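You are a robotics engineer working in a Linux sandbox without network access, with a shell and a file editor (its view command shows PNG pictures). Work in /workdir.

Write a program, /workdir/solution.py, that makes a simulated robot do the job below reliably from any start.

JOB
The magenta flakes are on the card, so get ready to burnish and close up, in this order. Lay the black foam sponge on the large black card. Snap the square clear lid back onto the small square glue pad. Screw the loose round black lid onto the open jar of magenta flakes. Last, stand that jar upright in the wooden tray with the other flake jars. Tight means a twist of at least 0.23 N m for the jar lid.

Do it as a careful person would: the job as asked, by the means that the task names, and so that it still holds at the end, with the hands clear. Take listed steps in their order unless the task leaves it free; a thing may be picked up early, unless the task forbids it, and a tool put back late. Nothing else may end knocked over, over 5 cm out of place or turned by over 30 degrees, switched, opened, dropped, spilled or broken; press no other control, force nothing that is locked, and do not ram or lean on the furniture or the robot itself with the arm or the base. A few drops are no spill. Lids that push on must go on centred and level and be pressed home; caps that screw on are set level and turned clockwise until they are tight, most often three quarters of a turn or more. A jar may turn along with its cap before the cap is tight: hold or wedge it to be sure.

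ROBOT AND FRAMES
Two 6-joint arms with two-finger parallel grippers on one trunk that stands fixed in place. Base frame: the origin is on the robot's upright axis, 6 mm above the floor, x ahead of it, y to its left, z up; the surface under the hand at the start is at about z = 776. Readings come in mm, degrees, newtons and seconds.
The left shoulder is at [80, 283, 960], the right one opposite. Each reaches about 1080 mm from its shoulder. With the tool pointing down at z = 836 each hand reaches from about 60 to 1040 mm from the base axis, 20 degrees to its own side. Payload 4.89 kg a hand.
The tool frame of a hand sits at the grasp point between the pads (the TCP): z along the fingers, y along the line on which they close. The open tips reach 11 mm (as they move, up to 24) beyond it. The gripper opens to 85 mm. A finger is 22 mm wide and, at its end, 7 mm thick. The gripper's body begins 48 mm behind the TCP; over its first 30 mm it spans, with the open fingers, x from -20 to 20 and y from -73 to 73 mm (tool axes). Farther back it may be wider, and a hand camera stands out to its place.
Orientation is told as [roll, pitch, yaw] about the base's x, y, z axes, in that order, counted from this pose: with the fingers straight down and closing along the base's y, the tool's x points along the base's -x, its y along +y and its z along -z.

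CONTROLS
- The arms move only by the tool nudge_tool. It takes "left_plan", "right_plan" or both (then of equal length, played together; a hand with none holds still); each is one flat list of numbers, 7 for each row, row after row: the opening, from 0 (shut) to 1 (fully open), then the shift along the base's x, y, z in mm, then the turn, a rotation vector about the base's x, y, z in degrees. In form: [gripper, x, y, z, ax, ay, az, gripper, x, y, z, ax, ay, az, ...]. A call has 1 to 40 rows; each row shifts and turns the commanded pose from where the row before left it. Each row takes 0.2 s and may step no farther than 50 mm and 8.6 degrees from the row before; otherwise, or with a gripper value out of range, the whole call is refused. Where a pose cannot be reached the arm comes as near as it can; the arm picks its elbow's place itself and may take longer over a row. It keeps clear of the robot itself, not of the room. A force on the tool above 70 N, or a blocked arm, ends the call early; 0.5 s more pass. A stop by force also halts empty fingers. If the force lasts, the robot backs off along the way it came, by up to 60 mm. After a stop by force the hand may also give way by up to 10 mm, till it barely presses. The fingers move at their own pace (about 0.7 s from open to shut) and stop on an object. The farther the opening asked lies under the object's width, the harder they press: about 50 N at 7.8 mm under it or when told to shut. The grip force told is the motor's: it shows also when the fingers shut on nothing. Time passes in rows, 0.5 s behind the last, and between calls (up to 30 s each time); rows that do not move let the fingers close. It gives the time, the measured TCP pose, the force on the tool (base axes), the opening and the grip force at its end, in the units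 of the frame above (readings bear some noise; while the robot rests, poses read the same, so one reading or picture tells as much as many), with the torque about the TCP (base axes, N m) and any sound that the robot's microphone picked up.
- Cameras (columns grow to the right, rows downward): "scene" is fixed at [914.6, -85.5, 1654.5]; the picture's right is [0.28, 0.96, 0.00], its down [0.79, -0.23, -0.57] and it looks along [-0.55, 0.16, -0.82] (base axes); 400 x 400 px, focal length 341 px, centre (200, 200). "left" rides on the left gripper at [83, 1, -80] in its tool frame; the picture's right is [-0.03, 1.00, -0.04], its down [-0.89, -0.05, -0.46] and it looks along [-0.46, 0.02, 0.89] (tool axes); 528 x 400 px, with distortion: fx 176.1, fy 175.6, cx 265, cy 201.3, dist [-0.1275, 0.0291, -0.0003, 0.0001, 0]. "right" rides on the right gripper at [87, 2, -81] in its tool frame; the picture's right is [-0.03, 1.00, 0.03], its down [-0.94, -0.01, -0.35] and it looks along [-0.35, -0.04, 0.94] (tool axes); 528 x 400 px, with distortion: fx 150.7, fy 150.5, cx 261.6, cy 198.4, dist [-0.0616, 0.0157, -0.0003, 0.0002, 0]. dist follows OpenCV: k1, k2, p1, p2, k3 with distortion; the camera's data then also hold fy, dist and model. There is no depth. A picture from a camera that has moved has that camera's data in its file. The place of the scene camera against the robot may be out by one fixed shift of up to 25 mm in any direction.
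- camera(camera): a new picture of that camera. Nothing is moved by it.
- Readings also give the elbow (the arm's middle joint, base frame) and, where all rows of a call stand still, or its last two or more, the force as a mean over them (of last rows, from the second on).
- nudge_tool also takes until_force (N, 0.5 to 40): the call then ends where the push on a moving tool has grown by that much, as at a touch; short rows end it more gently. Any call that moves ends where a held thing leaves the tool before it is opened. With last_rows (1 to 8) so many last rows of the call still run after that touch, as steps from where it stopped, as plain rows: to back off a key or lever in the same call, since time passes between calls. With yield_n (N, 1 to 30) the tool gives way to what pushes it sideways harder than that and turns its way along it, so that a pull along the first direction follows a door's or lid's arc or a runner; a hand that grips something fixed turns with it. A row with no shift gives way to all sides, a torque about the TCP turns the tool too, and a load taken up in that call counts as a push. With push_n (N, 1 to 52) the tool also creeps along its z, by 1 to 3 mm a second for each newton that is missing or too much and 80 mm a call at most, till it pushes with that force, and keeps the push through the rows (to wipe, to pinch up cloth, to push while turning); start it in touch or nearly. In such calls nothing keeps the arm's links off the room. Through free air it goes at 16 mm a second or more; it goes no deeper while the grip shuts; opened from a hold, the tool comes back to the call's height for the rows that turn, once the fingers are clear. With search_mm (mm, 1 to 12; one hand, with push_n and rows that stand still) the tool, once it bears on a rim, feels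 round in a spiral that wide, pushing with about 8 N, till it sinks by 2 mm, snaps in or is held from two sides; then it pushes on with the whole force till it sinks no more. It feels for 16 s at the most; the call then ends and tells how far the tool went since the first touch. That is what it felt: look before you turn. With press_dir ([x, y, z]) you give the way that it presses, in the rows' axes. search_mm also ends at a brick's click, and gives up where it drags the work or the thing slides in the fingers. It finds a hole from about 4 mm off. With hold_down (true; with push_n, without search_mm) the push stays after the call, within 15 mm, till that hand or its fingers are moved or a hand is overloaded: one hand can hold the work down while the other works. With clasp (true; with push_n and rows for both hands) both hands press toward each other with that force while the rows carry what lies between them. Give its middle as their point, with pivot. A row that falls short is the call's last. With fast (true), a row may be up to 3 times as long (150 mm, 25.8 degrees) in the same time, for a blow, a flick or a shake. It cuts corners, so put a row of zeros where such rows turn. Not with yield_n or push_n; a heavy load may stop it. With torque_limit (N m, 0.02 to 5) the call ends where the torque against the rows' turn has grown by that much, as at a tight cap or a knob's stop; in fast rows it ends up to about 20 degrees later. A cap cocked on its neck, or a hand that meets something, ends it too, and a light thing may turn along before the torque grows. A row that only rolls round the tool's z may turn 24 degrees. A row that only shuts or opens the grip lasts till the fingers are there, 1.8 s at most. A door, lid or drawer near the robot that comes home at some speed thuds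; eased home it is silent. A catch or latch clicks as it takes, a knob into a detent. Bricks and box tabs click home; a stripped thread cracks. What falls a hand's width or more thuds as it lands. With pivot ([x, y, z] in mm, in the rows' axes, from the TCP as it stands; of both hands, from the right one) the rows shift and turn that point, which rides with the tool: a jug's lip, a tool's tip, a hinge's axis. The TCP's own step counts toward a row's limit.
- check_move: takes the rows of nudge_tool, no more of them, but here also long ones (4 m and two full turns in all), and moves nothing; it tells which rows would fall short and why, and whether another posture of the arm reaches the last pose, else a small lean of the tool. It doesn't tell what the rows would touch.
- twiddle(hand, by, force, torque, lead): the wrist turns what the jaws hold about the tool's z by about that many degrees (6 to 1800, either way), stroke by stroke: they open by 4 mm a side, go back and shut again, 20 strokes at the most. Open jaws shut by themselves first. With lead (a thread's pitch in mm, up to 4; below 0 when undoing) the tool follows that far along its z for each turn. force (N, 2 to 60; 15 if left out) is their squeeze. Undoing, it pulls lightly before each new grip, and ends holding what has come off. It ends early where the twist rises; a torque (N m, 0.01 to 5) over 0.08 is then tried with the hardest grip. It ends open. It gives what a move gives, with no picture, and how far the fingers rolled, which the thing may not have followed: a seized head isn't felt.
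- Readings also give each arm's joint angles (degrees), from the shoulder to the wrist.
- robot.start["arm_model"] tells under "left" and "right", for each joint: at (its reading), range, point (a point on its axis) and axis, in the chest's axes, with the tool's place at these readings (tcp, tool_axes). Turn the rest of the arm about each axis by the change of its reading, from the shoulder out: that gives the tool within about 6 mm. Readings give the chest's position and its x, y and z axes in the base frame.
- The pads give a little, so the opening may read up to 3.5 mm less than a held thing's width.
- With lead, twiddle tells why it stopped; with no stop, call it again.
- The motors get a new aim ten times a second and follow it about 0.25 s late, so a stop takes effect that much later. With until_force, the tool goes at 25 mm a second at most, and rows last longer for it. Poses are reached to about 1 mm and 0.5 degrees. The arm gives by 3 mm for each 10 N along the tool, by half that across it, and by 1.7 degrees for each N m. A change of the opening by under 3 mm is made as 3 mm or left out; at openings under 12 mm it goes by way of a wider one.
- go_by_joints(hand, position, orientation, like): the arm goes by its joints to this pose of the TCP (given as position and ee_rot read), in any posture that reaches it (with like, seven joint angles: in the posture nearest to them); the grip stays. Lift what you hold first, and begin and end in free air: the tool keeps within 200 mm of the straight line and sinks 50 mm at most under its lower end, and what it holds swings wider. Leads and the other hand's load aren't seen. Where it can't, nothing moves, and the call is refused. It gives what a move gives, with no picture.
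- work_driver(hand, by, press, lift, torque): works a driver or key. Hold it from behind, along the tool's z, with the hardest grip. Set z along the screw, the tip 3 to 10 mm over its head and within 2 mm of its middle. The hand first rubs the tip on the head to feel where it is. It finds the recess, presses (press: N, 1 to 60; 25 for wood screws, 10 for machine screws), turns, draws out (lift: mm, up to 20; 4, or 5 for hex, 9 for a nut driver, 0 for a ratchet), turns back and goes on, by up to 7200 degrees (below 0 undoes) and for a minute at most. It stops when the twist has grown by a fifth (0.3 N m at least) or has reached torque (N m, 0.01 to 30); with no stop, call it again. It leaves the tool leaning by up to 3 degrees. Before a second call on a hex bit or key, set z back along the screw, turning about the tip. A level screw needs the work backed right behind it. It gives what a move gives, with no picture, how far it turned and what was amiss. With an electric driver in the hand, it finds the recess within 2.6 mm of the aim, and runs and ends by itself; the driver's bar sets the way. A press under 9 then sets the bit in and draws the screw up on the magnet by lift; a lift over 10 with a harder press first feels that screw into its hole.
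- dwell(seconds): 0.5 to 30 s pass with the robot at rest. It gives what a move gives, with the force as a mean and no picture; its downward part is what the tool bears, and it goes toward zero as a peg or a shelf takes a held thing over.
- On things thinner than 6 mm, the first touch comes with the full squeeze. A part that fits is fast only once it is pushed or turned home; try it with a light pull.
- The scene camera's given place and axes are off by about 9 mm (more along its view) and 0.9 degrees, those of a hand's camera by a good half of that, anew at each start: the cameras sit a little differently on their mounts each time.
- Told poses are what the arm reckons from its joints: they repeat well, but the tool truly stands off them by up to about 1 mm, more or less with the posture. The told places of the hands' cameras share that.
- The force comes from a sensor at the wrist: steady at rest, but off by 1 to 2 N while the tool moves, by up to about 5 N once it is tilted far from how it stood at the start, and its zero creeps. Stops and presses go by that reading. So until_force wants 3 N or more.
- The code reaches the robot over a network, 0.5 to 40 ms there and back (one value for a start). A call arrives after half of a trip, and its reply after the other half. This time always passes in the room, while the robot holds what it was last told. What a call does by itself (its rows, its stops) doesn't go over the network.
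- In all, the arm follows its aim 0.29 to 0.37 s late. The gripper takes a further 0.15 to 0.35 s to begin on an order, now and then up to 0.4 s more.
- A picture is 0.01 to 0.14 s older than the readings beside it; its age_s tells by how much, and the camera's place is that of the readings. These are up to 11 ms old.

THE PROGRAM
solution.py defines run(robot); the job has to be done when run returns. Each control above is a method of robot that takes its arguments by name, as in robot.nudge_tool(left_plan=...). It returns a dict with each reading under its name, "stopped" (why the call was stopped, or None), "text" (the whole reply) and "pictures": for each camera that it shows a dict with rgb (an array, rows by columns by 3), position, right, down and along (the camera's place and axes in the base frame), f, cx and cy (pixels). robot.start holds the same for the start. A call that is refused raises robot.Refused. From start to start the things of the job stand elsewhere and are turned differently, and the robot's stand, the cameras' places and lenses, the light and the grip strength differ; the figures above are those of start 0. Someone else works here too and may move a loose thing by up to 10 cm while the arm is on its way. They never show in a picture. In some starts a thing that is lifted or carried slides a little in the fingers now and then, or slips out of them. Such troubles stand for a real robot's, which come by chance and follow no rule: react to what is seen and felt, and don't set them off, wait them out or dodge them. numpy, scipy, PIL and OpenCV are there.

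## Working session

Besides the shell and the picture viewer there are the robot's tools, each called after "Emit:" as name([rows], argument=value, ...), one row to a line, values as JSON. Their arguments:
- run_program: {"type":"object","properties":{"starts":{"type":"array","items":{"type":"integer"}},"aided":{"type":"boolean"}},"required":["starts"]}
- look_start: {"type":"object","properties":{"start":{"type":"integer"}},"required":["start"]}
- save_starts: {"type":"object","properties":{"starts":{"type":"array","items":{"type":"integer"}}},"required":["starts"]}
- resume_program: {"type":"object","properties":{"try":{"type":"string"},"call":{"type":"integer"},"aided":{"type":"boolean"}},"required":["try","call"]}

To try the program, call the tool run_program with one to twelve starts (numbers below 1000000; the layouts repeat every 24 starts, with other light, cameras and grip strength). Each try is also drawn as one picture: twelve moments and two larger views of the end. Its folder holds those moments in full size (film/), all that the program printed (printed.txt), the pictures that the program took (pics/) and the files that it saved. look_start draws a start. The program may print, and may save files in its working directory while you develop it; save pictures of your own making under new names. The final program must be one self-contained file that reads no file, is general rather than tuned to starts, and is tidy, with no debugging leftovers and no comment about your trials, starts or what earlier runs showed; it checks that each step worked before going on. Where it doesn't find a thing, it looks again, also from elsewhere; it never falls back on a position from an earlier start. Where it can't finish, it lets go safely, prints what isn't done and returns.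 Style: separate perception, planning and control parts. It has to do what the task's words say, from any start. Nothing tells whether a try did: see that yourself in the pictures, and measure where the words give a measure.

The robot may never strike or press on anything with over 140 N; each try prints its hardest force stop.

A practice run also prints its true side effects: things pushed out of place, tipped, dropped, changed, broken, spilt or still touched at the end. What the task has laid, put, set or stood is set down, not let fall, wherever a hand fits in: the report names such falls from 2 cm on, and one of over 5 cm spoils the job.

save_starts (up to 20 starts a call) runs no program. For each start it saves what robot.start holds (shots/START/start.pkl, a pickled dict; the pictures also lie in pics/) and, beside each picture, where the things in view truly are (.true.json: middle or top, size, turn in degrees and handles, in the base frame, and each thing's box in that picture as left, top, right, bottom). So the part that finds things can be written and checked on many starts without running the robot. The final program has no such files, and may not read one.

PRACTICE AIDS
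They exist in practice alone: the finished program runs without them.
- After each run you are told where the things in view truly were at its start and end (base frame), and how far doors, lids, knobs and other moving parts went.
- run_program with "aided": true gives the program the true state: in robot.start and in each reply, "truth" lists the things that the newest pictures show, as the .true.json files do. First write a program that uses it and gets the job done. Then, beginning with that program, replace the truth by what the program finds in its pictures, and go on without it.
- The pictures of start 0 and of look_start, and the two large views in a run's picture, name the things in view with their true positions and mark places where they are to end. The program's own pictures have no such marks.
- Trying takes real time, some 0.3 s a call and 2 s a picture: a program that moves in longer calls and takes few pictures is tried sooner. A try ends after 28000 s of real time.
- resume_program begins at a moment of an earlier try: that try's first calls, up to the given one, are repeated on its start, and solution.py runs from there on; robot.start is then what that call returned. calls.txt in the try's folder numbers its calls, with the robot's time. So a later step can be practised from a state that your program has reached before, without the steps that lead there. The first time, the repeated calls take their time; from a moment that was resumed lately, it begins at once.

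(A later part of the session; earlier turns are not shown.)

View /tmp/p1.png

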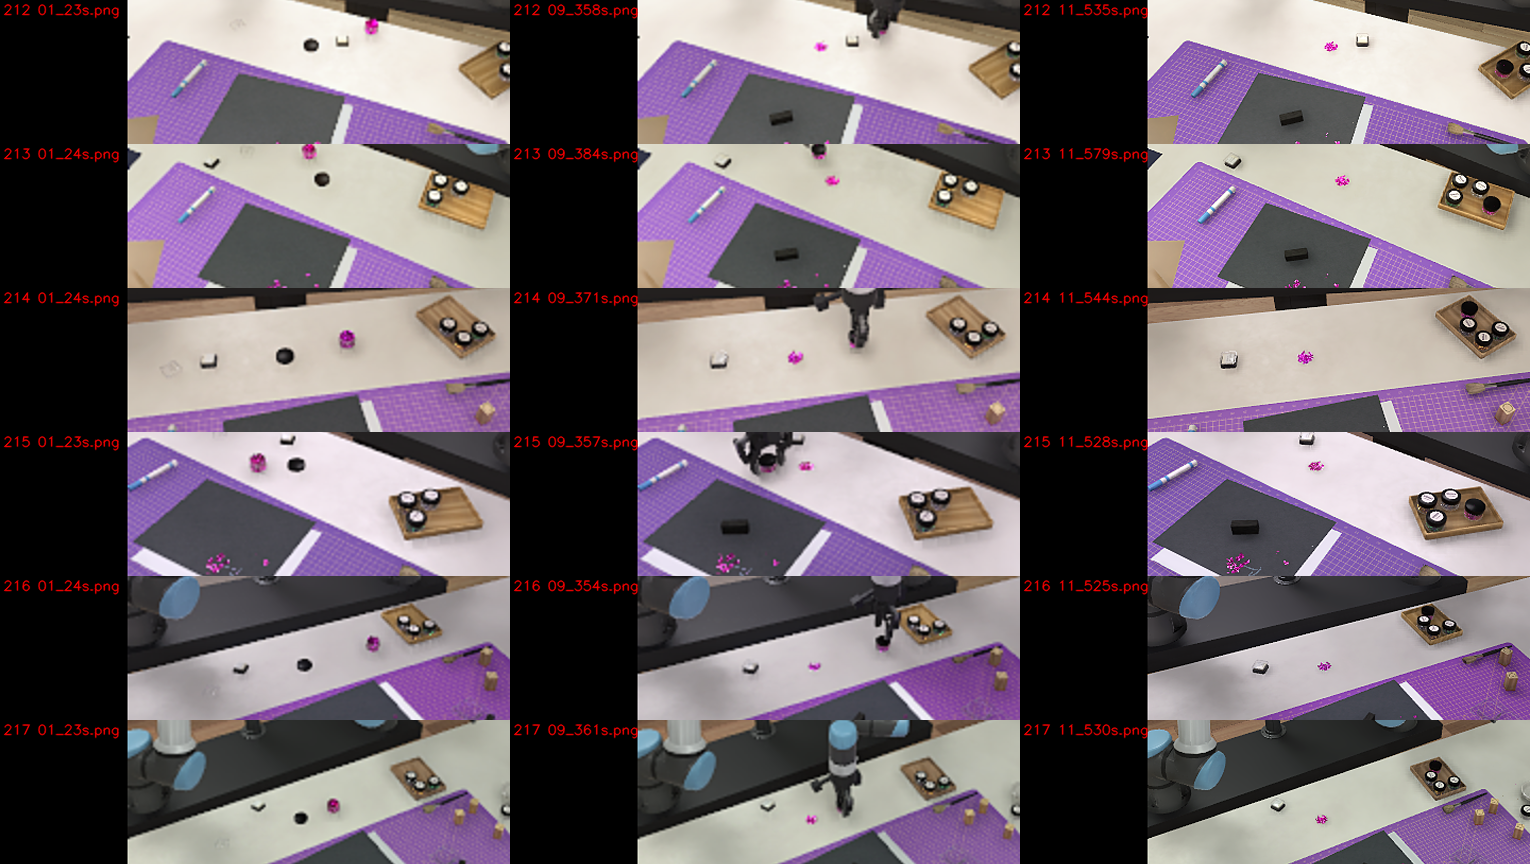

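View /tmp/p2.png

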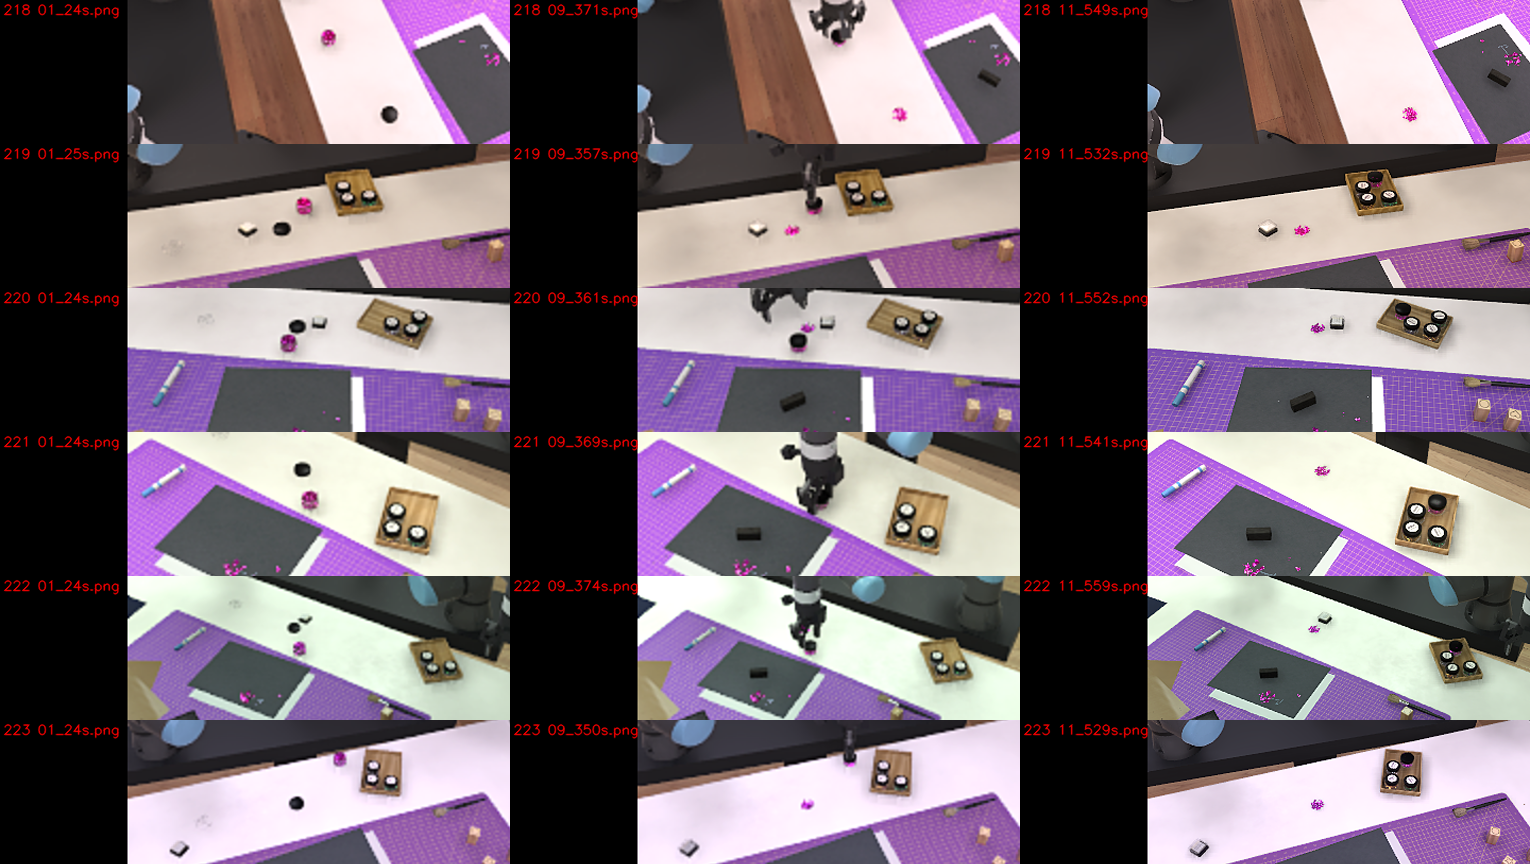

